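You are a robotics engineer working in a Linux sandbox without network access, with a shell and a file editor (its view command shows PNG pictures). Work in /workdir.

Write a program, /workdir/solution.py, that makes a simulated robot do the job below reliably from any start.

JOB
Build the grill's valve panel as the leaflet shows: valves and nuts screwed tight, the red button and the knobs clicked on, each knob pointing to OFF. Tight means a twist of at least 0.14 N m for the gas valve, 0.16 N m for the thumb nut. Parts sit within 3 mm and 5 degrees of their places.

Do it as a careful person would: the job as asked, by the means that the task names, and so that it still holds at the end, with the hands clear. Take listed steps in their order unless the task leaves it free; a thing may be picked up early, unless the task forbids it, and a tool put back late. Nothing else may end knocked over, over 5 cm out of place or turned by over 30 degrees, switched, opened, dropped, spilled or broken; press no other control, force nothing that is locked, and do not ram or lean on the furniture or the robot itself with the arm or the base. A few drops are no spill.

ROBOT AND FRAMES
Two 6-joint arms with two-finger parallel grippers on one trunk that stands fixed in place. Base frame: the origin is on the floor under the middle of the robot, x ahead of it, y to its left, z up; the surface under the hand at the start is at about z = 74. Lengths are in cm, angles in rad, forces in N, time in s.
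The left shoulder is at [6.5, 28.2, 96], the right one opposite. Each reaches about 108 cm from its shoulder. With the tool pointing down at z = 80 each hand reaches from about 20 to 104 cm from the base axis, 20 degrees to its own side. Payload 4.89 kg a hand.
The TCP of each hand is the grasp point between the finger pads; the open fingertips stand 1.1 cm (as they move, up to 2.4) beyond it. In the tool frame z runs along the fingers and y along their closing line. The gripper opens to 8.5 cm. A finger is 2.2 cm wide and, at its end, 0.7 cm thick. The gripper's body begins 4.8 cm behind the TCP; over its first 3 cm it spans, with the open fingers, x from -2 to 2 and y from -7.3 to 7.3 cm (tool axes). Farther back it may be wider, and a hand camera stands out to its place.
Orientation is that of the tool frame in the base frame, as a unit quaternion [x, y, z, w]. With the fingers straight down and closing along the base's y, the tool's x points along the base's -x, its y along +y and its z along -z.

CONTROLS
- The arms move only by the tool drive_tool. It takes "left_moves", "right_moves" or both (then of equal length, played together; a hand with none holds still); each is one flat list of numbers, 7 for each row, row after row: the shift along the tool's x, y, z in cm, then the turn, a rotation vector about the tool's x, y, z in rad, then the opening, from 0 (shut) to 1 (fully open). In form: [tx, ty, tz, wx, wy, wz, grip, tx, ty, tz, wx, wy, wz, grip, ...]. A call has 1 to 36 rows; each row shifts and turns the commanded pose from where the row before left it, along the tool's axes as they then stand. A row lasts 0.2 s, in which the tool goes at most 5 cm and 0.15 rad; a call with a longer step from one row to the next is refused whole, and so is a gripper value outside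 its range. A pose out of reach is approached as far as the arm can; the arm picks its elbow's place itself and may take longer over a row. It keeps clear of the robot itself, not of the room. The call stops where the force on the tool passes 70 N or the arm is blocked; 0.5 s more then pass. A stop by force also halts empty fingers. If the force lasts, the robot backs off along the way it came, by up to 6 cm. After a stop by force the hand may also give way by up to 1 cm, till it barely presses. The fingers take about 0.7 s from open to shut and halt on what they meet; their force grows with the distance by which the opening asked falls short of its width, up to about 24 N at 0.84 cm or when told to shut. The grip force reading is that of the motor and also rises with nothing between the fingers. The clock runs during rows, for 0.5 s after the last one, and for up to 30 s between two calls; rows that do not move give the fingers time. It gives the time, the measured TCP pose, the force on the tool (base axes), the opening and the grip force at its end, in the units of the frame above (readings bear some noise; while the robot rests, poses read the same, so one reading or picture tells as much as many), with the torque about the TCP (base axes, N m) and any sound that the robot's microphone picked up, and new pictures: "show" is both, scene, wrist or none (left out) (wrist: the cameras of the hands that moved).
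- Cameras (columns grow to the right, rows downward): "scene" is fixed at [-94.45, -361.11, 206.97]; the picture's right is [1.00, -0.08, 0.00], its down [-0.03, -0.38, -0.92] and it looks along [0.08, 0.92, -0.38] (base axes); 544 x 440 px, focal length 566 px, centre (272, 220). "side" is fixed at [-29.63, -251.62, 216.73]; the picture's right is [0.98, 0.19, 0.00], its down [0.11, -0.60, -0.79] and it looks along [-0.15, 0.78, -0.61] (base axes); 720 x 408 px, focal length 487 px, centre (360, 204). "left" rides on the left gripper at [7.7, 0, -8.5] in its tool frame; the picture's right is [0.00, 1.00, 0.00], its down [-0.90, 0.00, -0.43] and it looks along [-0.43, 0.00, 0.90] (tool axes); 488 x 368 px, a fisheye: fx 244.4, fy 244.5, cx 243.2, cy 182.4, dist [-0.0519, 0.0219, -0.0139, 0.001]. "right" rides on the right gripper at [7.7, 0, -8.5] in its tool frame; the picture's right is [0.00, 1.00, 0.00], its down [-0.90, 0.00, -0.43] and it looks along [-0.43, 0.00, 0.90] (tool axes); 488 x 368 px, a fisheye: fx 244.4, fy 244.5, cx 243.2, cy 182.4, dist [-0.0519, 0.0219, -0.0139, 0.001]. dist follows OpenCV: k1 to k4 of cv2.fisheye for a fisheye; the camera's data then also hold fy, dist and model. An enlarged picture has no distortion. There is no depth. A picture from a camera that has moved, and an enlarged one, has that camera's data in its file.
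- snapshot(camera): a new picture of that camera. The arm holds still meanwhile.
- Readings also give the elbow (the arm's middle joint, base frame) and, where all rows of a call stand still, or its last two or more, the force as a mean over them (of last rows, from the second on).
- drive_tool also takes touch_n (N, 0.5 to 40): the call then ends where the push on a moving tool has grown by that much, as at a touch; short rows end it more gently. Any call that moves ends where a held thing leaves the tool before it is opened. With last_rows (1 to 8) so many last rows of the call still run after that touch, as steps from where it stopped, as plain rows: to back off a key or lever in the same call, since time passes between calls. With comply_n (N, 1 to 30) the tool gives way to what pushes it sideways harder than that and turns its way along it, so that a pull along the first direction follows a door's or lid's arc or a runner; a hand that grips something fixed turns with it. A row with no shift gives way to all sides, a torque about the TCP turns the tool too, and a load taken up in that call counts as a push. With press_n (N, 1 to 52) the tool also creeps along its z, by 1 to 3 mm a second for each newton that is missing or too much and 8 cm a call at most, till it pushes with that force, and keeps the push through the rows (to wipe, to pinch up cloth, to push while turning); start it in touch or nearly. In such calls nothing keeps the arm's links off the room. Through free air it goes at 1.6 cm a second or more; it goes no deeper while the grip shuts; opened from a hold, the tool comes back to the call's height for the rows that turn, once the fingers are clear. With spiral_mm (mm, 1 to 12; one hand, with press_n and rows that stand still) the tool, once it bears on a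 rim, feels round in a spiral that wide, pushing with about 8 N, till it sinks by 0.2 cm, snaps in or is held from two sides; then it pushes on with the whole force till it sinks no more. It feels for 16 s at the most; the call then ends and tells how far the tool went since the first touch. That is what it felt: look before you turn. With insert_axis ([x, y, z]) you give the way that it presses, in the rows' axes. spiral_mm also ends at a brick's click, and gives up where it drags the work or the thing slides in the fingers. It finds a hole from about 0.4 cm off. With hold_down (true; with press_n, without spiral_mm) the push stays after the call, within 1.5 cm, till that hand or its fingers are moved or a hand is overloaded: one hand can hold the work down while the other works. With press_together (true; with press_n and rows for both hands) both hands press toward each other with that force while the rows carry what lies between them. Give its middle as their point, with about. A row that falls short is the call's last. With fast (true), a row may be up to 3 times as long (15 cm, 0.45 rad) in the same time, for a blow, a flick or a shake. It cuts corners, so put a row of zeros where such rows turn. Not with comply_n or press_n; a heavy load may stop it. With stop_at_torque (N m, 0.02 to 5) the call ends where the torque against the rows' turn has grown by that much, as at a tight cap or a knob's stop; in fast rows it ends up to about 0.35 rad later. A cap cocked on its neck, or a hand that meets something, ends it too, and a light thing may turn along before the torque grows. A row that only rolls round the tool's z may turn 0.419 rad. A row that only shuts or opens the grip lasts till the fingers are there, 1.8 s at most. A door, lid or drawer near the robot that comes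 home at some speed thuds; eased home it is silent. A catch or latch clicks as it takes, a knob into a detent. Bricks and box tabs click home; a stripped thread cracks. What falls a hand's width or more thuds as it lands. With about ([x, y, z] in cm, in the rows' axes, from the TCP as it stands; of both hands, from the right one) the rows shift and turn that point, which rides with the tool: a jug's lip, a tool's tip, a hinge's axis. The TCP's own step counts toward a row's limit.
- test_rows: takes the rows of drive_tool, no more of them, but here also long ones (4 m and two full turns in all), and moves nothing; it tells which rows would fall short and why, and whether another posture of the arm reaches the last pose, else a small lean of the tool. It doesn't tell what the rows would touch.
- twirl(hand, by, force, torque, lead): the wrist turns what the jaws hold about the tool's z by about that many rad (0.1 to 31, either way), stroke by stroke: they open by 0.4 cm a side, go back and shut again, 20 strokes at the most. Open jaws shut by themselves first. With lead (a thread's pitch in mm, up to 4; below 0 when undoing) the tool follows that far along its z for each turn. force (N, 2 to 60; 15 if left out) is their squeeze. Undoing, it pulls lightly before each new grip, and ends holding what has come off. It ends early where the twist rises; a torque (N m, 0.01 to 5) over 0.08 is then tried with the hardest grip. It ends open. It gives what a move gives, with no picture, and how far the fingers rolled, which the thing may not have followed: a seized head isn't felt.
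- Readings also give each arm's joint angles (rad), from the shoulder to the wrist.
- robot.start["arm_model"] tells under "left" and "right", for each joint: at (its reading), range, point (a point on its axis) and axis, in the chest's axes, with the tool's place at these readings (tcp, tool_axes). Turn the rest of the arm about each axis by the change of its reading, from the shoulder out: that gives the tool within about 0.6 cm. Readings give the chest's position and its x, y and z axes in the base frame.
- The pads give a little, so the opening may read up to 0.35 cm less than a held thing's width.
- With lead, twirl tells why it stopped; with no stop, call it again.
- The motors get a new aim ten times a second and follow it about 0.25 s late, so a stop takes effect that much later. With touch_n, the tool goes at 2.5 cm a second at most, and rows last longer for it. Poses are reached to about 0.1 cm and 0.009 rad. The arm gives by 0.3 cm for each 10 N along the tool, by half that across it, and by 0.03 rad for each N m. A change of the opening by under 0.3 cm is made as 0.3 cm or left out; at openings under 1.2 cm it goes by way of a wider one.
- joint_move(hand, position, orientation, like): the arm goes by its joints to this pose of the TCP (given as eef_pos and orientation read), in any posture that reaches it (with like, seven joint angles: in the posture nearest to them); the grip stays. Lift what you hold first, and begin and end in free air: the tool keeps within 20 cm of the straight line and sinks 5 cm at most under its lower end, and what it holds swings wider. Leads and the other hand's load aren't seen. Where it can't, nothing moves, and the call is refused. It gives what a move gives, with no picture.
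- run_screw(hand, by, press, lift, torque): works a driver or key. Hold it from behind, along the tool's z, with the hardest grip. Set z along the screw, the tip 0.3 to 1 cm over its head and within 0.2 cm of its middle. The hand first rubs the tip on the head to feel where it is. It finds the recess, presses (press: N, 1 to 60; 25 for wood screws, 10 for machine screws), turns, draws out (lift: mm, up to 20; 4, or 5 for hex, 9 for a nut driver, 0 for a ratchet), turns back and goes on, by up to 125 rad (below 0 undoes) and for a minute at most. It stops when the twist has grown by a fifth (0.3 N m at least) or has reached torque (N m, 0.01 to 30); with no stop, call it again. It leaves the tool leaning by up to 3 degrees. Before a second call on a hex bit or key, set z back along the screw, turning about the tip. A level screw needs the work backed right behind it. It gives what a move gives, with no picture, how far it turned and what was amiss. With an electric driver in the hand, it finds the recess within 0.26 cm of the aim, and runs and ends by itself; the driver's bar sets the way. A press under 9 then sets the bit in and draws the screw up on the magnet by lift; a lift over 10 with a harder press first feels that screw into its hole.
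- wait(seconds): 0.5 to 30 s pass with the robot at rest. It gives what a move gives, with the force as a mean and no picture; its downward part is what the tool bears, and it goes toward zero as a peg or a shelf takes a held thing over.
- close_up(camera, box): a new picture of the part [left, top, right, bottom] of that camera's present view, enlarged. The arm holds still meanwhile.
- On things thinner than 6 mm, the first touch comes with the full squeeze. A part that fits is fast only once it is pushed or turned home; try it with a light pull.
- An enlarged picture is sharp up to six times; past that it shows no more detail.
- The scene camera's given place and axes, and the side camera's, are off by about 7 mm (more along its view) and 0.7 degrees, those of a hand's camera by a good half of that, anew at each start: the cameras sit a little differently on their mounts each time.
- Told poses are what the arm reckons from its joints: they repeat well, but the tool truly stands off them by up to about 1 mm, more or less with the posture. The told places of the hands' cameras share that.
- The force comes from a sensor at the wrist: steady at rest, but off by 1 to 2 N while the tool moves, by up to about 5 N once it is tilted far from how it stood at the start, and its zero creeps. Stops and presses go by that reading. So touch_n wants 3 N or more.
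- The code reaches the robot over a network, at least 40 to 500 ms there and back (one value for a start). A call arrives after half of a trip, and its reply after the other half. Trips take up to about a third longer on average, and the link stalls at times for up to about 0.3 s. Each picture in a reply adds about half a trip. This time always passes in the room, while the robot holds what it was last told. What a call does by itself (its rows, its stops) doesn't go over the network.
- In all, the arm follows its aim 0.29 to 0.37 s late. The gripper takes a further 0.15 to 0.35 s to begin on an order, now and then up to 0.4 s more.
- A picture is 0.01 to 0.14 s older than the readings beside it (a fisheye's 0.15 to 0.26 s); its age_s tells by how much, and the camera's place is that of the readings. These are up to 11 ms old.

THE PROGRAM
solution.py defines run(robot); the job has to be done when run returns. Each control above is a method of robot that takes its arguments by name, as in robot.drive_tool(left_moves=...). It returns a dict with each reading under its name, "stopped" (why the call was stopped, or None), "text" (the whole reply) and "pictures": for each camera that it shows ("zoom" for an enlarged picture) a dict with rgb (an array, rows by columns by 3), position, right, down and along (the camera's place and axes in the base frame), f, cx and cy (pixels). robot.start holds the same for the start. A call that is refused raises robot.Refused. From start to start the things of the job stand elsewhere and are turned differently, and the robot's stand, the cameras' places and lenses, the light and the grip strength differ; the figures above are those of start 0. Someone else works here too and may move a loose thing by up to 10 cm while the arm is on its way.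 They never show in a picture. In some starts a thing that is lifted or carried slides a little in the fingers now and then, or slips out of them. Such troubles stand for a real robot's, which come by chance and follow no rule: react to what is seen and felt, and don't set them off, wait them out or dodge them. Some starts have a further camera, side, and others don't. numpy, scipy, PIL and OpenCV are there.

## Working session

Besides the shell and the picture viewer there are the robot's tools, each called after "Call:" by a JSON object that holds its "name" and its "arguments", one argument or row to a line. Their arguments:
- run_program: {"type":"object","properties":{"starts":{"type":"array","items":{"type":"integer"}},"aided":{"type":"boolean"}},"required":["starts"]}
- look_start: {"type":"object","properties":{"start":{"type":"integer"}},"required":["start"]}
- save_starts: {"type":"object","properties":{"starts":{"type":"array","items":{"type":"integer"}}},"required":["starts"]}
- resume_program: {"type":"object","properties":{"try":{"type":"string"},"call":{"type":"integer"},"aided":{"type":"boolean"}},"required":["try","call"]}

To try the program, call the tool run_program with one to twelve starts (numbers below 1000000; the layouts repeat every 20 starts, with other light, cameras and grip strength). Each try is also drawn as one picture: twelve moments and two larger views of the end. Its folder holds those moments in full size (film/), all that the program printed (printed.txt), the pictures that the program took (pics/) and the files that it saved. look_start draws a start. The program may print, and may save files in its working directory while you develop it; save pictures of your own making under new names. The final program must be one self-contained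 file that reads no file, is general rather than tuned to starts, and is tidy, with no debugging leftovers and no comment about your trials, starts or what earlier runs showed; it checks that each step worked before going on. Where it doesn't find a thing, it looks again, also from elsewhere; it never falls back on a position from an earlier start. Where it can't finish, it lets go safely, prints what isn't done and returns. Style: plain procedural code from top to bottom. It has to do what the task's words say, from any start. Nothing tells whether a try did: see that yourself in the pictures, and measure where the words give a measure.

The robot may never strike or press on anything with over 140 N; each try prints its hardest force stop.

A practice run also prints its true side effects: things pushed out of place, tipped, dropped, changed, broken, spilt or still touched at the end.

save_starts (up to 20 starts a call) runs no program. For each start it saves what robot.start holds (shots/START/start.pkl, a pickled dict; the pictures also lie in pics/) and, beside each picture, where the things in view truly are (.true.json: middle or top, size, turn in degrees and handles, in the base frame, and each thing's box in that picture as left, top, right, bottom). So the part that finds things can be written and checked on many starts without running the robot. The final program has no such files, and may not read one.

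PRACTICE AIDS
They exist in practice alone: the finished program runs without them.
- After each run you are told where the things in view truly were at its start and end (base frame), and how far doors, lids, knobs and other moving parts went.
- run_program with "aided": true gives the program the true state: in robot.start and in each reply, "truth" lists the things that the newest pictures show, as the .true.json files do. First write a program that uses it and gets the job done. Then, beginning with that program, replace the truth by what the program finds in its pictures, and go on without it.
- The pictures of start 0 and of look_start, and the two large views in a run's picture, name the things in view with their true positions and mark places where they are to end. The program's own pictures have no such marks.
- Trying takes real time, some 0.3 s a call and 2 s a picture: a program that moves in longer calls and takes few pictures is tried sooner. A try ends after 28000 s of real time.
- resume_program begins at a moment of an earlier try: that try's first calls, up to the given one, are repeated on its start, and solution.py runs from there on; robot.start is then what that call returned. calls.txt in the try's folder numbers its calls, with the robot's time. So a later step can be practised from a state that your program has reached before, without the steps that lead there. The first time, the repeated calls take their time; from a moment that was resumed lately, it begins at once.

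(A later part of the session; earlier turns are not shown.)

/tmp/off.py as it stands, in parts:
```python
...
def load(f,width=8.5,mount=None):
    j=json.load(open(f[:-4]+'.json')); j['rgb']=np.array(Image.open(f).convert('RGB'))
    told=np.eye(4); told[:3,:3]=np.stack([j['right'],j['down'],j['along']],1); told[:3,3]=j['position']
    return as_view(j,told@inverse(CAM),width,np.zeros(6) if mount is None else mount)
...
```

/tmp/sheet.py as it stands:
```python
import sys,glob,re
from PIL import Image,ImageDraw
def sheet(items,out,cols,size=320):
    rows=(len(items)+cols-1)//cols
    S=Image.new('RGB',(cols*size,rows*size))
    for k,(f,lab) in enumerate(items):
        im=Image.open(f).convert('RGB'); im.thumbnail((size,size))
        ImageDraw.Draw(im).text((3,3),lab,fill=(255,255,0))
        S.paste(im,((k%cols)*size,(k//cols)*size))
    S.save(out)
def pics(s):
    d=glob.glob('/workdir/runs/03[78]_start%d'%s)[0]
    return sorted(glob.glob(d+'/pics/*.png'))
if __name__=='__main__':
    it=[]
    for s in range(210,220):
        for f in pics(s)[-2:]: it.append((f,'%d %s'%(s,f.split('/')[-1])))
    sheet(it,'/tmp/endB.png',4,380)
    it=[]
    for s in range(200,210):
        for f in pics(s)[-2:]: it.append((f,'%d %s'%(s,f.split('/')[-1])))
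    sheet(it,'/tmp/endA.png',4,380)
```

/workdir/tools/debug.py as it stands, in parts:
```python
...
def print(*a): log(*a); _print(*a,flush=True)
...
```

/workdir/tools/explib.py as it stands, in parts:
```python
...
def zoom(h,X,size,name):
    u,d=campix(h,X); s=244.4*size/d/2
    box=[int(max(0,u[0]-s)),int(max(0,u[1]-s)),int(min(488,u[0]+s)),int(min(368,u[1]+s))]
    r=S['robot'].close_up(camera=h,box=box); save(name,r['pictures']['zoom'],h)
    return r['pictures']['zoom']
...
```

View /tmp/a.png

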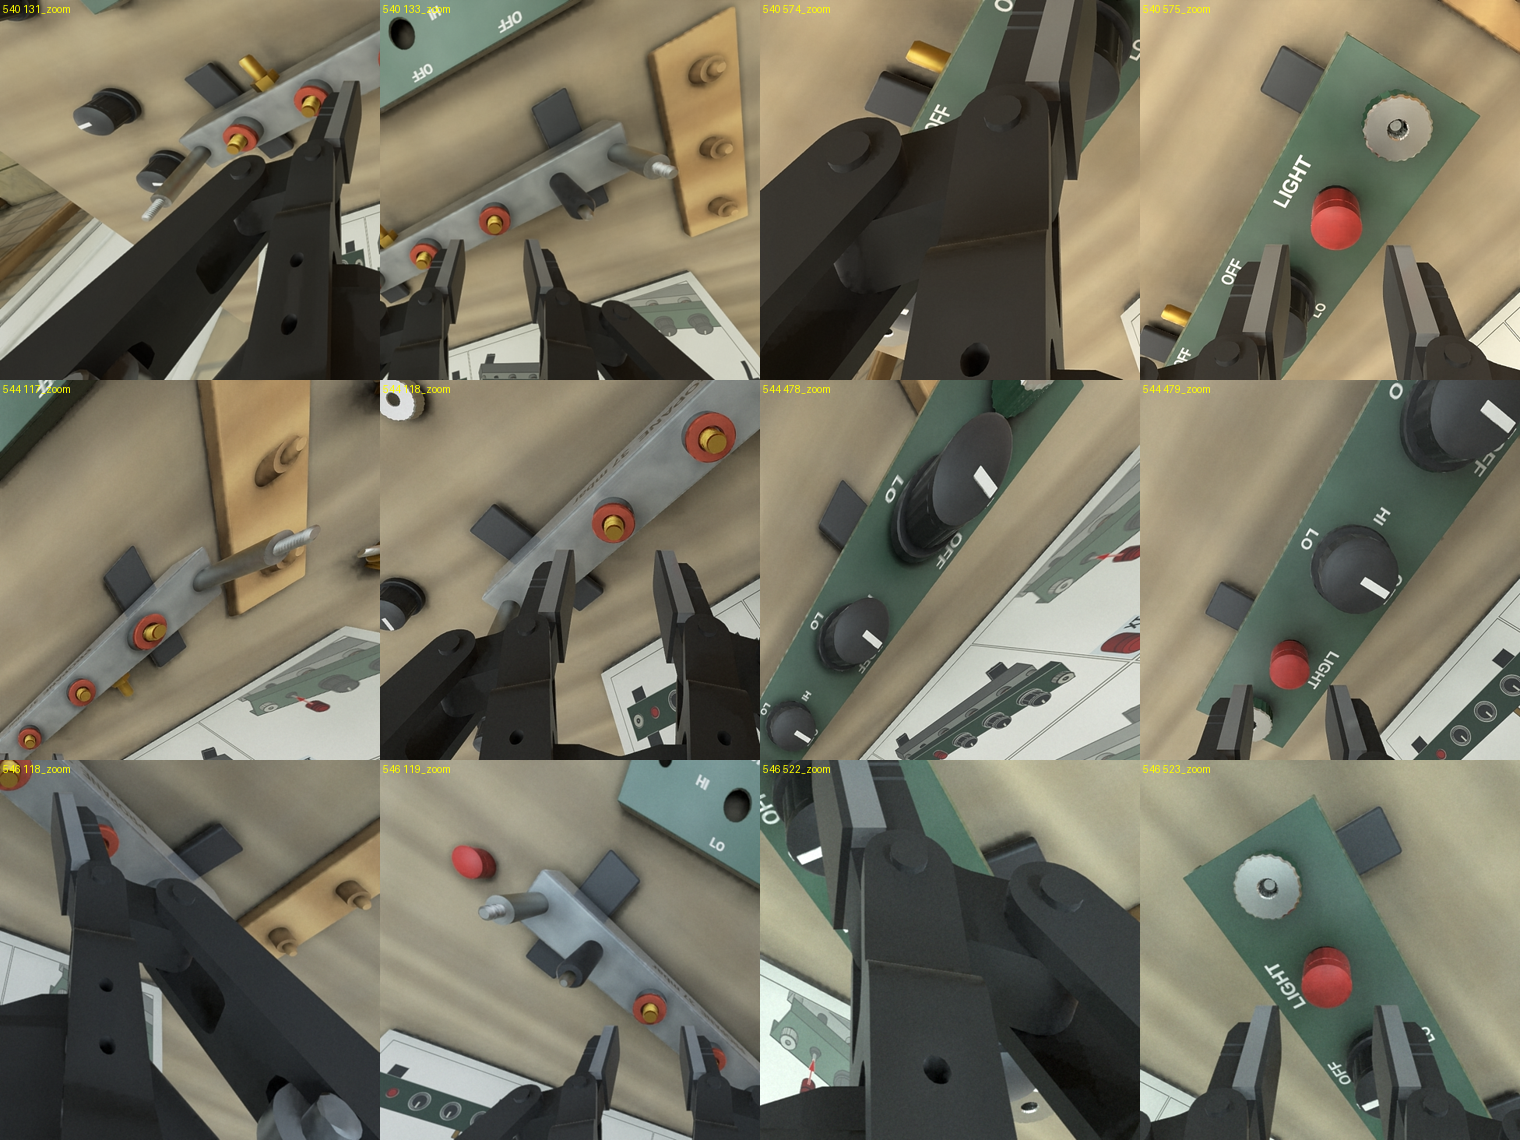

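Call:
{"name": "run_program", "arguments": {
  "starts": [550,551,552,553,554,555,556,557,558,559]
}}

```text
start 550: the program ran to its end; ended at 1521 s after 401 calls; force stops 0; side effects: none; picture: runs/049_start550/film.png
truly, at the start (base frame, cm): gas manifold middle [41.8, -2.4, 78.7], turned -86.0 degrees; sealing washer middle [34.4, 22.3, 76.2], turned -102.0 degrees; sealing washer middle [40.1, 21.0, 76.2], turned -102.0 degrees; sealing washer middle [45.8, 19.8, 76.2], turned -102.0 degrees; fascia plate middle [29.7, -8.0, 74.8], turned -84.0 degrees; gas valve middle [60.0, 24.6, 75.3], turned -36.0 degrees; gas valve middle [26.9, 11.9, 75.3], turned -91.0 degrees; gas valve middle [25.5, 20.1, 75.3], turned -18.0 degrees; thumb nut middle [46.0, -37.4, 74.7], turned -72.0 degrees; thumb nut middle [64.1, -39.1, 74.7], turned 149.0 degrees; control knob middle [53.8, -22.6, 75.2], turned -96.0 degrees; control knob middle [58.5, -34.4, 75.2], turned -14.0 degrees; control knob middle [26.8, -27.7, 75.2], turned -30.0 degrees; spark button middle [34.1, -37.4, 74.9], turned 178.0 degrees; leaflet middle [69.2, -3.0, 87.3], turned -88.0 degrees; peg board middle [40.1, 21.0, 75.3], turned -102.0 degrees
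truly, at the end (base frame, cm): gas manifold middle [41.4, -2.2, 78.7], turned -90.0 degrees; sealing washer middle [41.3, 6.6, 78.8], turned -140.0 degrees; sealing washer middle [41.5, -6.2, 78.8], turned -160.0 degrees; sealing washer middle [41.4, 0.2, 78.8], turned -129.0 degrees; fascia plate middle [41.5, -2.2, 81.2], turned -90.0 degrees; gas valve middle [41.4, -6.2, 81.4], turned 4.0 degrees; gas valve middle [41.4, 6.6, 81.4], turned 62.0 degrees; gas valve middle [41.4, 0.2, 81.4], turned 34.0 degrees; thumb nut middle [41.4, 11.4, 82.8], turned -102.0 degrees; thumb nut middle [41.5, -15.8, 82.8], turned 91.0 degrees; control knob middle [41.4, 0.2, 83.6], turned -90.0 degrees; control knob middle [41.4, -6.2, 83.6], turned -90.0 degrees; control knob middle [41.4, 6.6, 83.6], turned -89.0 degrees; spark button middle [41.5, -11.6, 83.3], turned -122.0 degrees; wire trivet middle [50.0, 54.3, 75.5], turned -90.0 degrees; blueberry dish middle [31.0, 54.8, 76.6], turned -90.0 degrees
The panel is built.

start 551: the program ran to its end; ended at 1819 s after 462 calls; force stops 0; side effects: none; picture: runs/049_start551/film.png
truly, at the start (base frame, cm): gas manifold middle [61.3, 5.0, 78.7], turned -99.0 degrees; sealing washer middle [59.5, 27.5, 76.2], turned -85.0 degrees; sealing washer middle [65.3, 28.0, 76.2], turned -85.0 degrees; sealing washer middle [71.1, 28.6, 76.2], turned -85.0 degrees; fascia plate middle [49.1, 6.1, 74.8], turned -90.0 degrees; gas valve middle [48.0, 29.2, 75.3], turned -136.0 degrees; gas valve middle [49.0, 37.7, 75.3], turned 72.0 degrees; gas valve middle [42.6, 16.1, 75.3], turned 29.0 degrees; thumb nut middle [78.4, -11.8, 74.7], turned -8.0 degrees; thumb nut middle [73.1, -21.1, 74.7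], turned 70.0 degrees; control knob middle [69.9, -13.8, 75.2], turned -95.0 degrees; control knob middle [41.7, -1.0, 75.2], turned -170.0 degrees; control knob middle [63.9, -25.7, 75.2], turned -33.0 degrees; spark button middle [52.4, -16.1, 74.9], turned 140.0 degrees; peg board middle [65.3, 28.0, 75.3], turned -85.0 degrees; leaflet middle [87.1, 15.0, 87.3], turned -95.0 degrees
truly, at the end (base frame, cm): gas manifold middle [60.8, 5.2, 78.7], turned -106.0 degrees; sealing washer middle [61.5, 7.5, 78.8], turned -101.0 degrees; sealing washer middle [59.7, 1.3, 78.8], turned -78.0 degrees; fascia plate middle [60.8, 5.1, 81.2], turned -106.0 degrees; gas valve middle [59.7, 1.3, 81.4], turned -75.0 degrees; gas valve middle [61.5, 7.5, 81.4], turned -161.0 degrees; thumb nut middle [57.1, -7.9, 82.8], turned -38.0 degrees; thumb nut middle [64.6, 18.2, 82.8], turned 63.0 degrees; control knob middle [61.5, 7.5, 83.6], turned -106.0 degrees; control knob middle [59.7, 1.3, 83.6], turned -106.0 degrees; control knob middle [63.3, 13.6, 83.6], turned -105.0 degrees; spark button middle [58.2, -3.9, 83.3], turned 153.0 degrees; blueberry dish middle [51.0, 64.8, 76.6], turned -90.0 degrees; wire trivet middle [70.0, 64.3, 75.5], turned -90.0 degrees; dough round middle [53.0, 87.9, 75.8], turned 25.0 degrees; dough round middle [45.6, 87.9, 75.8], turned -44.0 degrees
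Trying again: the valve is not where it should be.
Trying again: the valve slipped out of the fingers.
The panel is built.

start 552: the program ran to its end; ended at 2032 s after 600 calls; force stops 0; side effects: vp button on the floor; picture: runs/049_start552/film.png
truly, at the start (base frame, cm): gas manifold middle [63.0, 10.0, 78.7], turned -90.0 degrees; sealing washer middle [46.3, 28.7, 76.2], turned -90.0 degrees; sealing washer middle [52.1, 28.8, 76.2], turned -90.0 degrees; sealing washer middle [57.9, 28.8, 76.2], turned -90.0 degrees; fascia plate middle [46.3, 8.3, 74.8], turned -86.0 degrees; gas valve middle [57.8, 42.2, 75.3], turned -179.0 degrees; gas valve middle [67.4, 41.0, 75.3], turned 89.0 degrees; gas valve middle [49.3, 36.5, 75.3], turned -145.0 degrees; thumb nut middle [50.0, -10.5, 74.7], turned -89.0 degrees; thumb nut middle [60.8, -7.8, 74.7], turned 105.0 degrees; control knob middle [73.2, -12.8, 75.2], turned 68.0 degrees; control knob middle [72.7, 5.2, 75.2], turned -52.0 degrees; control knob middle [75.9, -20.6, 75.2], turned 145.0 degrees; spark button middle [53.3, 6.2, 74.9], turned 83.0 degrees; peg board middle [52.1, 28.8, 75.3], turned -90.0 degrees; leaflet middle [86.8, 18.3, 87.3], turned -91.0 degrees
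truly, at the end (base frame, cm): gas manifold middle [62.8, 10.0, 78.7], turned -92.0 degrees; fascia plate middle [62.8, 10.0, 81.2], turned -92.0 degrees; thumb nut middle [62.3, -3.6, 82.8], turned -12.0 degrees; control knob middle [62.9, 12.4, 83.6], turned -92.0 degrees; control knob middle [63.1, 18.8, 83.6], turned -92.0 degrees; control knob middle [62.6, 6.0, 83.6], turned -92.0 degrees; spark button middle [33.8, -20.8, 0.9], turned 15.0 degrees; blueberry dish middle [51.0, 69.8, 76.6], turned -90.0 degrees; wire trivet middle [70.0, 69.3, 75.5], turned -90.0 degrees; peg board middle [52.1, 28.8, 75.3], turned -90.0 degrees
Trying again: the button slipped out of the fingers.
Trying again: no button is to be seen.
Trying again: no button is to be seen.
Trying again: no button is to be seen.
Trying again: no button is to be seen.
Trying again: no button is to be seen.
Trying again: no button is to be seen.
Trying again: no button is to be seen.
Trying again: no button is to be seen.
Trying again: no button is to be seen.
Trying again: no button is to be seen.
Trying again: no button is to be seen.
Not done: button

start 553: the program ran to its end; ended at 1566 s after 418 calls; force stops 0; side effects: none; picture: runs/049_start553/film.png
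truly, at the start (base frame, cm): gas manifold middle [58.1, -1.8, 78.7], turned -90.0 degrees; sealing washer middle [54.0, 21.4, 76.2], turned -80.0 degrees; sealing washer middle [59.7, 22.4, 76.2], turned -80.0 degrees; sealing washer middle [65.4, 23.5, 76.2], turned -80.0 degrees; fascia plate middle [41.1, 3.1, 74.8], turned -94.0 degrees; gas valve middle [50.1, 35.6, 75.3], turned -59.0 degrees; gas valve middle [60.0, 31.1, 75.3], turned -109.0 degrees; gas valve middle [41.8, 33.2, 75.3], turned -91.0 degrees; thumb nut middle [39.7, -18.1, 74.7], turned -8.0 degrees; thumb nut middle [50.8, -29.8, 74.7], turned -1.0 degrees; control knob middle [68.7, -6.6, 75.2], turned 116.0 degrees; control knob middle [42.2, -28.8, 75.2], turned -163.0 degrees; control knob middle [46.1, -18.2, 75.2], turned 59.0 degrees; spark button middle [52.6, -25.0, 74.9], turned 28.0 degrees; peg board middle [59.7, 22.4, 75.3], turned -80.0 degrees; wire trivet middle [65.0, 59.3, 75.5], turned -90.0 degrees
truly, at the end (base frame, cm): gas manifold middle [57.8, -1.5, 78.7], turned -92.0 degrees; fascia plate middle [57.8, -1.4, 81.2], turned -92.0 degrees; gas valve middle [57.7, -5.5, 81.4], turned 0.0 degrees; gas valve middle [57.9, 0.9, 81.4], turned -29.0 degrees; thumb nut middle [57.3, -15.1, 82.8], turned -42.0 degrees; thumb nut middle [58.3, 12.1, 82.8], turned -52.0 degrees; control knob middle [57.7, -5.5, 83.6], turned -92.0 degrees; control knob middle [58.1, 7.3, 83.6], turned -92.0 degrees; control knob middle [57.9, 0.9, 83.6], turned -93.0 degrees; spark button middle [57.4, -10.9, 83.3], turned 87.0 degrees; blueberry dish middle [46.0, 59.8, 76.6], turned -90.0 degrees; wire trivet middle [65.0, 59.3, 75.5], turned -90.0 degrees; dough round middle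 [48.0, 82.9, 75.8], turned 25.0 degrees; dough round middle [40.6, 82.9, 75.8], turned -44.0 degrees; dough round middle [48.0, 90.5, 75.8], turned 2.0 degrees
Trying again: the fingers did not get the knob.
The panel is built.

start 554: the program ran to its end; ended at 1640 s after 435 calls; force stops 0; side effects: none; picture: runs/049_start554/film.png
truly, at the start (base frame, cm): gas manifold middle [57.7, -10.8, 78.7], turned -84.0 degrees; sealing washer middle [42.7, 11.0, 76.2], turned -90.0 degrees; sealing washer middle [48.5, 11.1, 76.2], turned -90.0 degrees; sealing washer middle [54.3, 11.1, 76.2], turned -90.0 degrees; fascia plate middle [41.0, -8.7, 74.8], turned -95.0 degrees; gas valve middle [61.2, 18.5, 75.3], turned -104.0 degrees; gas valve middle [59.6, 32.8, 75.3], turned -90.0 degrees; gas valve middle [41.1, 21.0, 75.3], turned 46.0 degrees; thumb nut middle [49.4, -36.6, 74.7], turned -146.0 degrees; thumb nut middle [65.9, -33.5, 74.7], turned 76.0 degrees; control knob middle [45.0, -41.5, 75.2], turned -179.0 degrees; control knob middle [59.4, -39.2, 75.2], turned 55.0 degrees; control knob middle [37.2, -28.6, 75.2], turned 24.0 degrees; spark button middle [53.1, -41.7, 74.9], turned -68.0 degrees; peg board middle [48.5, 11.1, 75.3], turned -90.0 degrees; leaflet middle [80.6, -6.0, 87.3], turned -92.0 degrees
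truly, at the end (base frame, cm): gas manifold middle [57.5, -10.6, 78.7], turned -87.0 degrees; sealing washer middle [57.4, -8.3, 78.8], turned -114.0 degrees; sealing washer middle [57.1, -1.8, 78.8], turned -154.0 degrees; sealing washer middle [57.8, -14.6, 78.8], turned -124.0 degrees; fascia plate middle [57.5, -10.7, 81.2], turned -87.0 degrees; gas valve middle [57.8, -14.6, 81.4], turned -52.0 degrees; gas valve middle [57.0, -1.9, 81.4], turned -53.0 degrees; gas valve middle [57.4, -8.3, 81.4], turned 35.0 degrees; thumb nut middle [58.3, -24.2, 82.8], turned -171.0 degrees; thumb nut middle [56.8, 2.9, 82.8], turned 45.0 degrees; control knob middle [57.8, -14.6, 83.6], turned -87.0 degrees; control knob middle [57.0, -1.9, 83.6], turned -87.0 degrees; control knob middle [57.4, -8.3, 83.6], turned -87.0 degrees; spark button middle [58.1, -20.0, 83.3], turned -130.0 degrees; wire trivet middle [60.0, 49.3, 75.5], turned -90.0 degrees; blueberry dish middle [41.0, 49.8, 76.6], turned -90.0 degrees
Trying again: the valve slipped out of the fingers.
The panel is built.

start 555: the program ran to its end; ended at 1941 s after 477 calls; force stops 0; side effects: none; picture: runs/049_start555/film.png
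truly, at the start (base frame, cm): gas manifold middle [48.0, -10.0, 78.7], turned -90.0 degrees; sealing washer middle [43.8, 12.7, 76.2], turned -97.0 degrees; sealing washer middle [49.5, 12.0, 76.2], turned -97.0 degrees; sealing washer middle [55.3, 11.3, 76.2], turned -97.0 degrees; fascia plate middle [32.7, -19.1, 74.8], turned 96.0 degrees; gas valve middle [32.1, 2.5, 75.3], turned 31.0 degrees; gas valve middle [57.6, 27.9, 75.3], turned -109.0 degrees; gas valve middle [34.3, 13.9, 75.3], turned 86.0 degrees; thumb nut middle [56.8, -28.7, 74.7], turned -72.0 degrees; thumb nut middle [32.3, -39.8, 74.7], turned 88.0 degrees; control knob middle [51.1, -32.4, 75.2], turned 160.0 degrees; control knob middle [42.9, -42.1, 75.2], turned -25.0 degrees; control knob middle [60.9, -39.3, 75.2], turned -95.0 degrees; spark button middle [40.7, -32.5, 74.9], turned -119.0 degrees; peg board middle [49.5, 12.0, 75.3], turned -97.0 degrees; leaflet middle [73.9, -9.6, 87.3], turned -91.0 degrees
truly, at the end (base frame, cm): gas manifold middle [47.7, -9.9, 78.7], turned -94.0 degrees; fascia plate middle [47.7, -9.9, 81.2], turned -94.0 degrees; gas valve middle [47.5, -13.9, 81.4], turned 59.0 degrees; gas valve middle [48.3, -1.1, 81.4], turned -75.0 degrees; gas valve middle [47.9, -7.5, 81.4], turned 31.0 degrees; thumb nut middle [46.8, -23.5, 82.8], turned -111.0 degrees; thumb nut middle [48.6, 3.6, 82.8], turned 48.0 degrees; control knob middle [47.9, -7.5, 83.6], turned -95.0 degrees; control knob middle [47.5, -13.9, 83.6], turned -93.0 degrees; control knob middle [48.3, -1.1, 83.6], turned -93.0 degrees; spark button middle [47.1, -19.3, 83.3], turned -55.0 degrees; wire trivet middle [55.0, 49.3, 75.5], turned -90.0 degrees; blueberry dish middle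 [36.0, 49.8, 76.6], turned -90.0 degrees; dough round middle [38.0, 72.9, 75.8], turned 25.0 degrees; leaflet middle [76.4, 78.5, 87.3], turned -90.0 degrees; dough round middle [38.0, 80.5, 75.8], turned 2.0 degrees
Trying again: the valve slipped out of the fingers.
Trying again: the knob slipped out of the fingers.
The panel is built.

start 556: the program ran to its end; ended at 1544 s after 385 calls; force stops 0; side effects: none; picture: runs/049_start556/film.png
truly, at the start (base frame, cm): gas manifold middle [60.6, -10.2, 78.7], turned -89.0 degrees; sealing washer middle [59.5, 12.8, 76.2], turned -82.0 degrees; sealing washer middle [65.3, 13.6, 76.2], turned -82.0 degrees; sealing washer middle [71.0, 14.4, 76.2], turned -82.0 degrees; fascia plate middle [49.6, -9.7, 74.8], turned -93.0 degrees; gas valve middle [46.0, 14.5, 75.3], turned -10.0 degrees; gas valve middle [70.5, 2.8, 75.3], turned -52.0 degrees; gas valve middle [60.2, 26.2, 75.3], turned -5.0 degrees; thumb nut middle [42.0, -6.8, 74.7], turned 164.0 degrees; thumb nut middle [63.2, -41.9, 74.7], turned -152.0 degrees; control knob middle [68.2, -31.1, 75.2], turned -12.0 degrees; control knob middle [57.9, -36.1, 75.2], turned 145.0 degrees; control knob middle [52.2, -44.3, 75.2], turned 102.0 degrees; spark button middle [53.5, -28.6, 74.9], turned -126.0 degrees; peg board middle [65.3, 13.6, 75.3], turned -82.0 degrees; leaflet middle [88.5, -4.8, 87.3], turned -99.0 degrees
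truly, at the end (base frame, cm): gas manifold middle [60.5, -10.2, 78.7], turned -90.0 degrees; sealing washer middle [60.5, -14.2, 78.8], turned -151.0 degrees; fascia plate middle [60.5, -10.2, 81.2], turned -89.0 degrees; gas valve middle [60.5, -14.2, 81.4], turned 4.0 degrees; gas valve middle [60.4, -1.4, 81.4], turned 33.0 degrees; gas valve middle [60.5, -7.8, 81.4], turned 34.0 degrees; thumb nut middle [60.4, 3.4, 82.8], turned 141.0 degrees; thumb nut middle [60.6, -23.8, 82.8], turned 178.0 degrees; control knob middle [60.4, -1.4, 83.6], turned -89.0 degrees; control knob middle [60.5, -14.2, 83.6], turned -90.0 degrees; control knob middle [60.5, -7.8, 83.6], turned -89.0 degrees; spark button middle [60.5, -19.6, 83.3], turned -179.0 degrees; blueberry dish middle [51.0, 49.8, 76.6], turned -90.0 degrees; dough round middle [53.0, 72.9, 75.8], turned 25.0 degrees; dough round middle [45.6, 72.9, 75.8], turned -44.0 degrees; wire trivet middle [70.0, 49.3, 75.5], turned -90.0 degrees
The panel is built.

start 557: the program ran to its end; ended at 1621 s after 392 calls; force stops 0; side effects: none; picture: runs/049_start557/film.png
truly, at the start (base frame, cm): gas manifold middle [54.5, 2.2, 78.7], turned 87.0 degrees; sealing washer middle [45.8, 22.5, 76.2], turned -93.0 degrees; sealing washer middle [51.6, 22.2, 76.2], turned -93.0 degrees; sealing washer middle [57.4, 21.9, 76.2], turned -93.0 degrees; fascia plate middle [41.2, 0.3, 74.8], turned -98.0 degrees; gas valve middle [47.8, 32.0, 75.3], turned -154.0 degrees; gas valve middle [34.2, 20.1, 75.3], turned -143.0 degrees; gas valve middle [58.8, 29.8, 75.3], turned 51.0 degrees; thumb nut middle [44.1, -20.9, 74.7], turned 112.0 degrees; thumb nut middle [33.9, -28.8, 74.7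], turned 2.0 degrees; control knob middle [55.1, -19.1, 75.2], turned 129.0 degrees; control knob middle [45.0, -27.6, 75.2], turned 34.0 degrees; control knob middle [65.8, -28.1, 75.2], turned -151.0 degrees; spark button middle [64.7, -22.7, 74.9], turned 173.0 degrees; leaflet middle [76.6, 4.6, 87.3], turned -85.0 degrees; peg board middle [51.6, 22.2, 75.3], turned -93.0 degrees
truly, at the end (base frame, cm): gas manifold middle [54.4, 2.3, 78.7], turned 87.0 degrees; sealing washer middle [54.2, -0.1, 78.8], turned -92.0 degrees; sealing washer middle [54.0, -6.5, 78.8], turned -58.0 degrees; sealing washer middle [54.6, 6.2, 78.8], turned -61.0 degrees; fascia plate middle [54.5, 2.3, 81.2], turned 87.0 degrees; gas valve middle [54.6, 6.3, 81.4], turned 121.0 degrees; gas valve middle [54.3, -0.1, 81.4], turned 90.0 degrees; gas valve middle [54.0, -6.5, 81.4], turned 118.0 degrees; thumb nut middle [55.1, 15.9, 82.8], turned 91.0 degrees; thumb nut middle [53.7, -11.3, 82.8], turned -34.0 degrees; control knob middle [54.6, 6.3, 83.6], turned 88.0 degrees; control knob middle [54.0, -6.5, 83.6], turned 87.0 degrees; control knob middle [54.3, -0.1, 83.6], turned 86.0 degrees; spark button middle [54.9, 11.7, 83.3], turned -123.0 degrees; wire trivet middle [60.0, 59.3, 75.5], turned -90.0 degrees; blueberry dish middle [41.0, 59.8, 76.6], turned -90.0 degrees
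The panel is built.

start 558: the program ran to its end; ended at 1602 s after 383 calls; force stops 0; side effects: none; picture: runs/049_start558/film.png
truly, at the start (base frame, cm): gas manifold middle [53.1, -8.7, 78.7], turned -92.0 degrees; sealing washer middle [34.3, 11.5, 76.2], turned -95.0 degrees; sealing washer middle [40.1, 11.0, 76.2], turned -95.0 degrees; sealing washer middle [45.9, 10.5, 76.2], turned -95.0 degrees; fascia plate middle [40.2, -11.0, 74.8], turned -82.0 degrees; gas valve middle [45.5, 32.5, 75.3], turned 3.0 degrees; gas valve middle [64.8, 24.9, 75.3], turned -140.0 degrees; gas valve middle [49.2, 18.3, 75.3], turned 84.0 degrees; thumb nut middle [41.4, -30.0, 74.7], turned -162.0 degrees; thumb nut middle [62.0, -13.1, 74.7], turned 132.0 degrees; control knob middle [58.8, -34.6, 75.2], turned -139.0 degrees; control knob middle [46.4, -41.5, 75.2], turned -77.0 degrees; control knob middle [38.3, -36.4, 75.2], turned 57.0 degrees; spark button middle [51.7, -46.1, 74.9], turned -150.0 degrees; peg board middle [40.1, 11.0, 75.3], turned -95.0 degrees; leaflet middle [78.7, -2.0, 87.3], turned -99.0 degrees
truly, at the end (base frame, cm): gas manifold middle [53.0, -8.5, 78.7], turned -93.0 degrees; sealing washer middle [53.4, 0.2, 78.8], turned -44.0 degrees; sealing washer middle [53.0, -6.1, 78.8], turned -68.0 degrees; sealing washer middle [52.8, -12.6, 78.8], turned -30.0 degrees; fascia plate middle [53.0, -8.6, 81.2], turned -93.0 degrees; gas valve middle [52.8, -12.5, 81.4], turned -1.0 degrees; gas valve middle [53.4, 0.3, 81.4], turned -136.0 degrees; gas valve middle [53.1, -6.1, 81.4], turned 91.0 degrees; thumb nut middle [52.3, -22.1, 82.8], turned 163.0 degrees; thumb nut middle [53.6, 5.1, 82.8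], turned 64.0 degrees; control knob middle [53.4, 0.3, 83.6], turned -93.0 degrees; control knob middle [52.8, -12.5, 83.6], turned -92.0 degrees; control knob middle [53.1, -6.1, 83.6], turned -93.0 degrees; spark button middle [52.5, -17.9, 83.3], turned -5.0 degrees; wire trivet middle [60.0, 49.3, 75.5], turned -90.0 degrees; blueberry dish middle [41.0, 49.8, 76.6], turned -90.0 degrees
The panel is built.

start 559: the program ran to its end; ended at 1682 s after 425 calls; force stops 0; side effects: none; picture: runs/049_start559/film.png
truly, at the start (base frame, cm): gas manifold middle [58.7, -9.7, 78.7], turned -83.0 degrees; sealing washer middle [50.1, 10.8, 76.2], turned -74.0 degrees; sealing washer middle [55.7, 12.4, 76.2], turned -74.0 degrees; sealing washer middle [61.3, 13.9, 76.2], turned -74.0 degrees; fascia plate middle [44.3, -11.7, 74.8], turned -93.0 degrees; gas valve middle [40.1, 12.6, 75.3], turned 69.0 degrees; gas valve middle [36.7, 2.3, 75.3], turned -113.0 degrees; gas valve middle [51.5, 22.8, 75.3], turned -88.0 degrees; thumb nut middle [43.0, -37.8, 74.7], turned -26.0 degrees; thumb nut middle [72.3, -34.0, 74.7], turned 148.0 degrees; control knob middle [38.7, -32.2, 75.2], turned 64.0 degrees; control knob middle [48.8, -40.0, 75.2], turned 150.0 degrees; control knob middle [66.5, -32.1, 75.2], turned 98.0 degrees; spark button middle [68.6, -15.7, 74.9], turned 61.0 degrees; peg board middle [55.7, 12.4, 75.3], turned -74.0 degrees; leaflet middle [81.8, -6.3, 87.3], turned -92.0 degrees
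truly, at the end (base frame, cm): gas manifold middle [58.6, -9.9, 78.7], turned -85.0 degrees; sealing washer middle [58.3, -7.5, 78.8], turned -101.0 degrees; sealing washer middle [57.7, -1.1, 78.8], turned -98.0 degrees; sealing washer middle [58.9, -13.8, 78.8], turned -97.0 degrees; fascia plate middle [58.6, -9.8, 81.2], turned -85.0 degrees; gas valve middle [57.8, -1.1, 81.4], turned 37.0 degrees; gas valve middle [58.4, -7.5, 81.4], turned 98.0 degrees; gas valve middle [58.9, -13.8, 81.4], turned -54.0 degrees; thumb nut middle [57.4, 3.7, 82.8], turned -55.0 degrees; thumb nut middle [59.8, -23.4, 82.8], turned 136.0 degrees; control knob middle [57.8, -1.1, 83.6], turned -85.0 degrees; control knob middle [58.4, -7.5, 83.6], turned -85.0 degrees; control knob middle [58.9, -13.8, 83.6], turned -85.0 degrees; spark button middle [59.4, -19.2, 83.3], turned -17.0 degrees; blueberry dish middle [46.0, 49.8, 76.6], turned -90.0 degrees; wire trivet middle [65.0, 49.3, 75.5], turned -90.0 degrees
Trying again: the valve is not where it should be.
The panel is built.
```

```bash
cd /workdir && for r in runs/0[34]*; do n=$(basename $r); s=${n#*start}; if [ "$s" -ge 200 ] 2>/dev/null; then grep -h "Trying again" $r/printed.txt 2>/dev/null; fi; done | sort | uniq -c | sort -rn | head -30; python - <<'EOF'
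import pickle,glob
import numpy as np
v=set()
for f in sorted(glob.glob('/workdir/shots/*/start.pkl')):
    s=pickle.load(open(f,'rb'))
    v.add((tuple(np.round(s['chest position'],1)),tuple(np.round(s['arm_model']['left']['point'][0],1))))
print(v)
EOF
```

```text
     35 Trying again: the fingers met something on their way to the plate.
     29 Trying again: dropped the valve.
     23 Trying again: the valve slipped out of the fingers.
     19 Trying again: the plate is not where it should be.
     12 Trying again: the pictures of the plate disagree.
     11 Trying again: no valve is to be seen.
     11 Trying again: no button is to be seen.
      9 Trying again: the right hand stopped short: out of reach.
      7 Trying again: the valve is not where it should be.
      7 Trying again: the left hand stopped short: out of reach.
      7 Trying again: dropped the nut.
      6 Trying again: the fingers did not get the knob.
      6 Trying again: dropped the knob.
      5 Trying again: the fingers did not get the valve.
      5 Trying again: the fingers did not get the nut.
      5 Trying again: dropped the washer.
      4 Trying again: the nut is not where it should be.
      4 Trying again: no knob is to be seen.
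      3 Trying again: the plate slipped out of the fingers.
      3 Trying again: the nut slipped out of the fingers.
      3 Trying again: the knob is not where it should be.
      3 Trying again: dropped the button.
      2 Trying again: the washer is not where it should be.
      2 Trying again: the right hand stopped short: stopped in row 14 (right hand): the arm was blocked (hand on something outside); the commanded pose is now the measured one.
      2 Trying again: the right hand stopped short: stopped in row 13 (right hand): the arm was blocked (hand on something outside); the commanded pose is now the measured one.
      2 Trying again: the plate is not to be seen between the fingers.
      2 Trying again: the knob slipped out of the fingers.
      2 Trying again: INJECTED at [38.4 -1.1 85.3].
      1 Trying again: the washer does not sit in its place.
      1 Trying again: the plate did not go onto its pin.
{((np.float64(-0.0), np.float64(0.0), np.float64(96.0)), (np.float64(6.0), np.float64(42.0), np.float64(0.0)))}
```

```bash
cd /workdir && md5sum solution.py runs/049_start552/solution.py && grep -n "snapshot" runs/049_start552/calls.txt | sed -n 1,20p | tr '\n' ';'; echo; sed -n 365,400p runs/049_start552/calls.txt | cut -c1-220; ls runs/049_start552/pics/*.png | xargs -n1 basename | sed -n 85,125p | tr '\n' ' '; ls runs/049_start552/film
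```

```text
318bdbe21a8ee45066f45e7fc6418f7f  solution.py
318bdbe21a8ee45066f45e7fc6418f7f  runs/049_start552/solution.py
3:3 6.6 s snapshot;5:5 9.8 s snapshot;7:7 12.5 s snapshot;9:9 15.5 s snapshot;12:12 21.3 s snapshot;14:14 24.5 s snapshot;16:16 27.3 s snapshot;18:18 30.3 s snapshot;382:382 1478.6 s snapshot;384:384 1481.6 s snapshot;386:386 1485.2 s snapshot;388:388 1488.2 s snapshot;391:391 1495.3 s snapshot;393:393 1498.2 s snapshot;395:395 1501.8 s snapshot;397:397 1504.8 s snapshot;402:402 1529.2 s snapshot;404:404 1532.2 s snapshot;406:406 1535.0 s snapshot;408:408 1538.0 s snapshot;
365 1434.9 s drive_tool
366 1436.8 s drive_tool
367 1437.0 s close_up
368 1437.4 s close_up
369 1437.6 s close_up
370 1450.9 s drive_tool
371 1456.5 s drive_tool
372 1456.6 s close_up
373 1458.6 s drive_tool
374 1462.2 s drive_tool
375 1464.0 s drive_tool
376 1465.6 s drive_tool
377 1468.0 s drive_tool
378 1469.8 s drive_tool
379 1471.8 s drive_tool
380 1473.0 s drive_tool
381 1478.5 s drive_tool
382 1478.6 s snapshot
383 1481.5 s drive_tool
384 1481.6 s snapshot
385 1485.1 s drive_tool
386 1485.2 s snapshot
387 1488.1 s drive_tool
388 1488.2 s snapshot
389 1491.0 s drive_tool
390 1495.0 s drive_tool
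391 1495.3 s snapshot
392 1498.1 s drive_tool
393 1498.2 s snapshot
394 1501.7 s drive_tool
395 1501.8 s snapshot
396 1504.7 s drive_tool
397 1504.8 s snapshot
398 1522.1 s drive_tool
399 1523.3 s drive_tool
400 1526.1 s drive_tool
312_zoom.png 315_zoom.png 322_zoom.png 326_zoom.png 331_zoom.png 343_zoom.png 344_zoom.png 345_zoom.png 348_zoom.png 355_zoom.png 359_zoom.png 364_zoom.png 377_zoom.png 378_zoom.png 379_zoom.png 381_zoom.png 387_zoom.png 391_zoom.png 397_zoom.png 410_zoom.png 411_zoom.png 412_zoom.png 415_zoom.png 425_left.png 427_left.png 430_left.png 432_left.png 435_right.png 437_right.png 439_right.png 441_right.png 446_left.png 448_left.png 450_left.png 452_left.png 455_right.png 457_right.png 459_right.png 461_right.png 467_left.png 469_left.png 00_0s.png
01_24s.png
02_97s.png
03_159s.png
04_203s.png
05_286s.png
06_453s.png
07_783s.png
08_1050s.png
09_1340s.png
10_1838s.png
11_2032s.png
```

View /workdir/runs/049_start552/film.png

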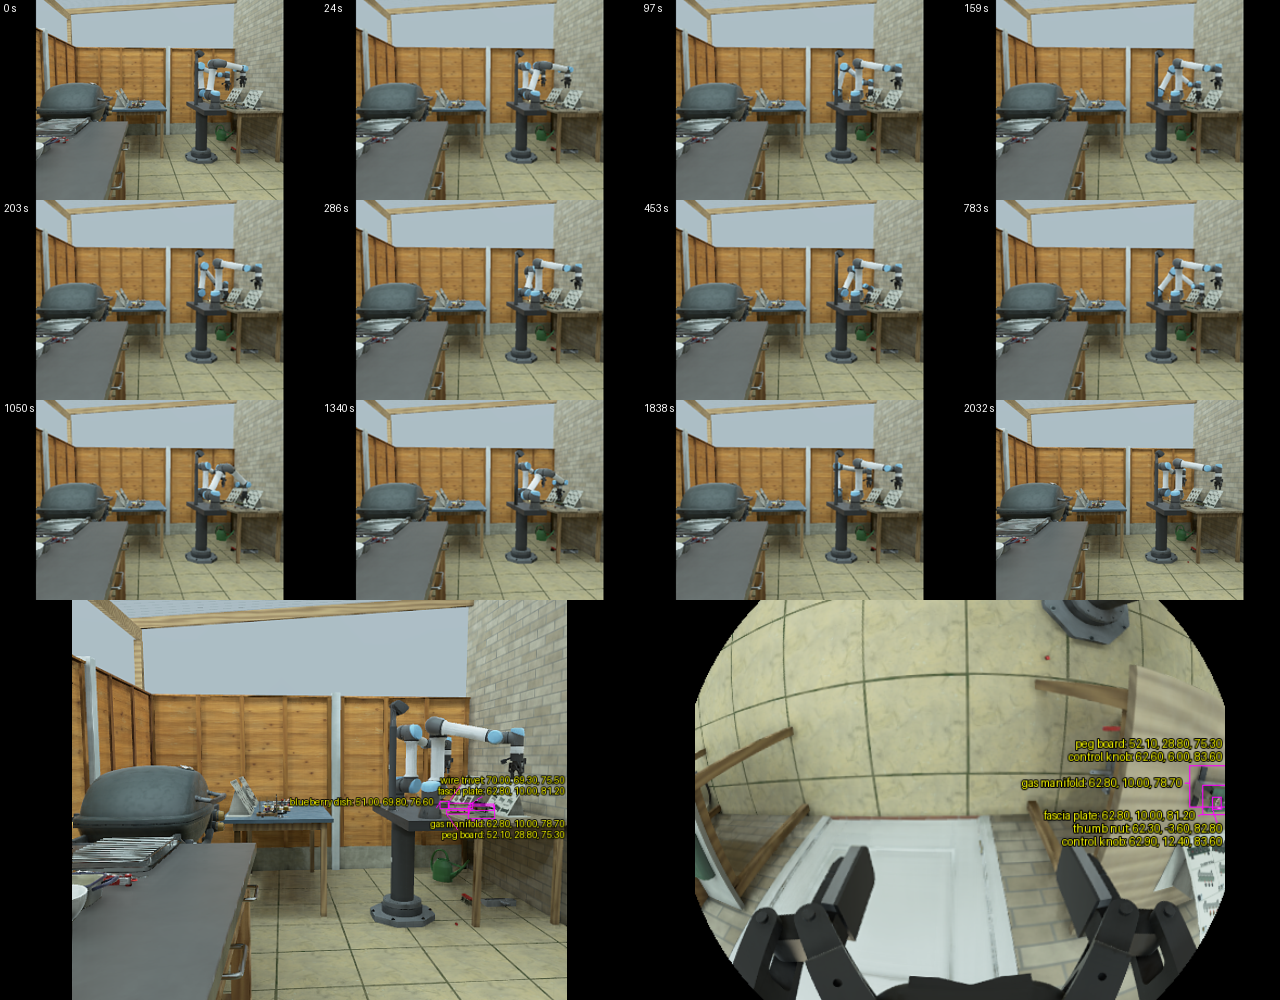

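```bash
cd /workdir && python - <<'EOF'
import sys,json
sys.path.insert(0,'/tmp')
from sheet import sheet
d='/workdir/runs/049_start552/pics/'
names=['415_zoom','425_left','427_left','430_left','432_left','435_right','437_right','439_right','441_right']
sheet([(d+n+'.png',n) for n in names],'/tmp/a.png',3,488)
for n in names:
    j=json.load(open(d+n+'.json')); print(n,{k:j[k] for k in j if k in('position','t','age_s')})
EOF
cat tools/mk.sh; ls tools; cat tools/slip.py | head -60
```

```text
415_zoom {'position': [45.66, 6.02, 91.56], 'age_s': 0.193}
425_left {'position': [58.0, 46.74, 114.35], 'age_s': 0.194}
427_left {'position': [57.95, 20.7, 114.38], 'age_s': 0.181}
430_left {'position': [30.28, 13.33, 114.36], 'age_s': 0.199}
432_left {'position': [30.3, 39.32, 114.38], 'age_s': 0.209}
435_right {'position': [58.03, -46.66, 114.4], 'age_s': 0.21}
437_right {'position': [58.02, -20.72, 114.36], 'age_s': 0.21}
439_right {'position': [30.39, -13.37, 114.34], 'age_s': 0.205}
441_right {'position': [30.34, -39.37, 114.26], 'age_s': 0.218}
#!/bin/bash
cat /workdir/src/*.py /workdir/tools/debug.py - > /workdir/solution.py
debug.py
dev.py
dims.py
explib.py
layouts.py
mk.sh
mont.py
plate_drop.py
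resume.py
sift_cal.py
slip.py
stats.py
sv.py
truth.py

# ---- development only: let go of the load in mid-carry ----
SLIP={'p':0.0,'rng':None}
_travel=travel
def travel(bench,arm,goal):
    if not arm['load'] or SLIP['rng'] is None or SLIP['rng'].random()>SLIP['p']*(SLIP.get(arm['load']['kind'],1)): return _travel(bench,arm,goal)
    global move
    real=move
    def cut(a,*goals,**k):
        if a is not arm: return real(a,*goals,**k)
        if len(goals)<2 or goals[-1] is not goal: return real(a,*goals,**k)
        poses=(route(a,goals,4.0)+[goal]*4)[-36:] if len(route(a,goals,4.0))<32 else None
        if poses is None: return real(a,*goals,**k)
        n=int(SLIP['rng'].integers(0,len(poses)-3)); rows=rows_for(a,poses[:n+4]); key=a['side']+'_moves'
        r=np.reshape(rows[key],(-1,7)); r[n:,6]=min(1,(a['width']+1.2)/8.5)
        note(a,a['robot'].drive_tool(**{key:r.ravel().tolist()})); a['aim']=a['tool']; a['opening']=a['width']
        lost,a['load']=a['load'],None
        log('>> dropped',lost['kind'],'row',n,'of',len(poses),ps(poses[min(n+2,len(poses)-1)]@a['hold']))
        raise Trouble('dropped the '+lost['kind'])
    move=cut
    try: _travel(bench,arm,goal)
    finally: move=real
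NAMES={'control knob':'knob','gas valve':'valve','sealing washer':'washer','spark button':'button','thumb nut':'nut','fascia plate':'plate'}
TRUTH=[]
_examine,_run=examine,run
def examine(bench,kind,place):
    t=_examine(bench,kind,place)
    near=[(o['centre'],o['tilt']) for o in TRUTH if NAMES.get(o['name'])==kind and norm(np.subtract(o['centre'],place[:3,3])[:2])<2.5]
    log('>> examine',kind,place[:3,3].round(1),'->',t and (middle_of(t['shape'],t['pose']).round(1),round(np.degrees(tilt_of(t['pose'])))),'truth',near)
    return t
class Spy:
    def __init__(s,r): s.r=r
    def __getattr__(s,n): return getattr(s.r,n)
    def close_up(s,**k):
        r=s.r.close_up(**k); t=r.get('truth') or []; TRUTH[:]=t['things'] if isinstance(t,dict) else t; return r
def run(robot):
    SLIP['rng']=np.random.default_rng(int(robot.start['left_eef_pos'][0]*100)+SLIP.get('seed',0)); _run(Spy(robot))
```

View /tmp/a.png

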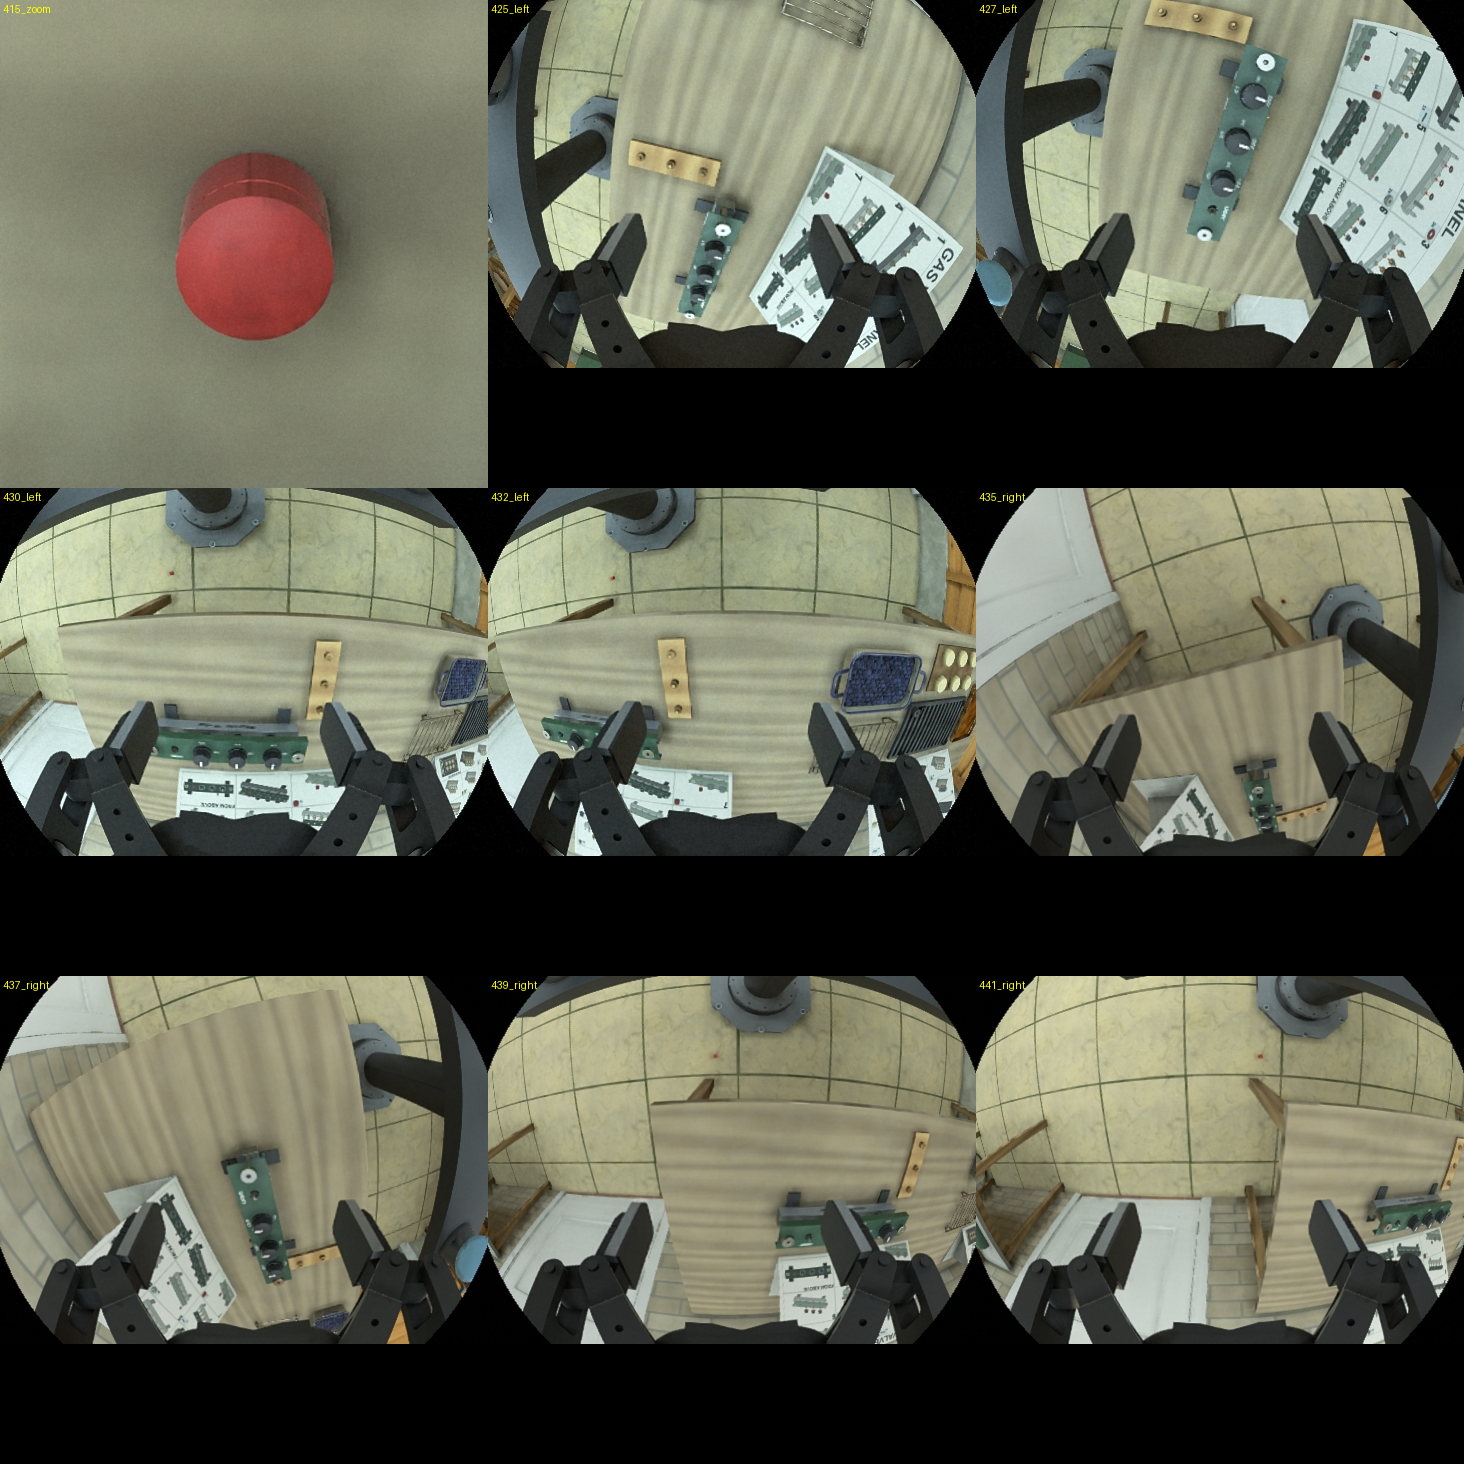

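```bash
cd /workdir && cat > /tmp/chk2.py <<'EOF'
import sys,glob
sys.path.insert(0,'/tmp')
from sheet import sheet
it=[]
for d in sys.argv[1:]:
    p=sorted(f for f in glob.glob('/workdir/runs/%s/pics/*zoom.png'%d))
    surveys=sorted(glob.glob('/workdir/runs/%s/pics/*_left.png'%d))
    for f in (p[29],p[30],surveys[6] if len(surveys)>6 else p[24],p[-1]):
        it.append((f,d[-3:]+' '+f.split('/')[-1][:-4]))
sheet(it,'/tmp/a.png',4,380)
EOF
python /tmp/chk2.py 049_start551 049_start553 049_start555 049_start556
```

```text
(no output)
```

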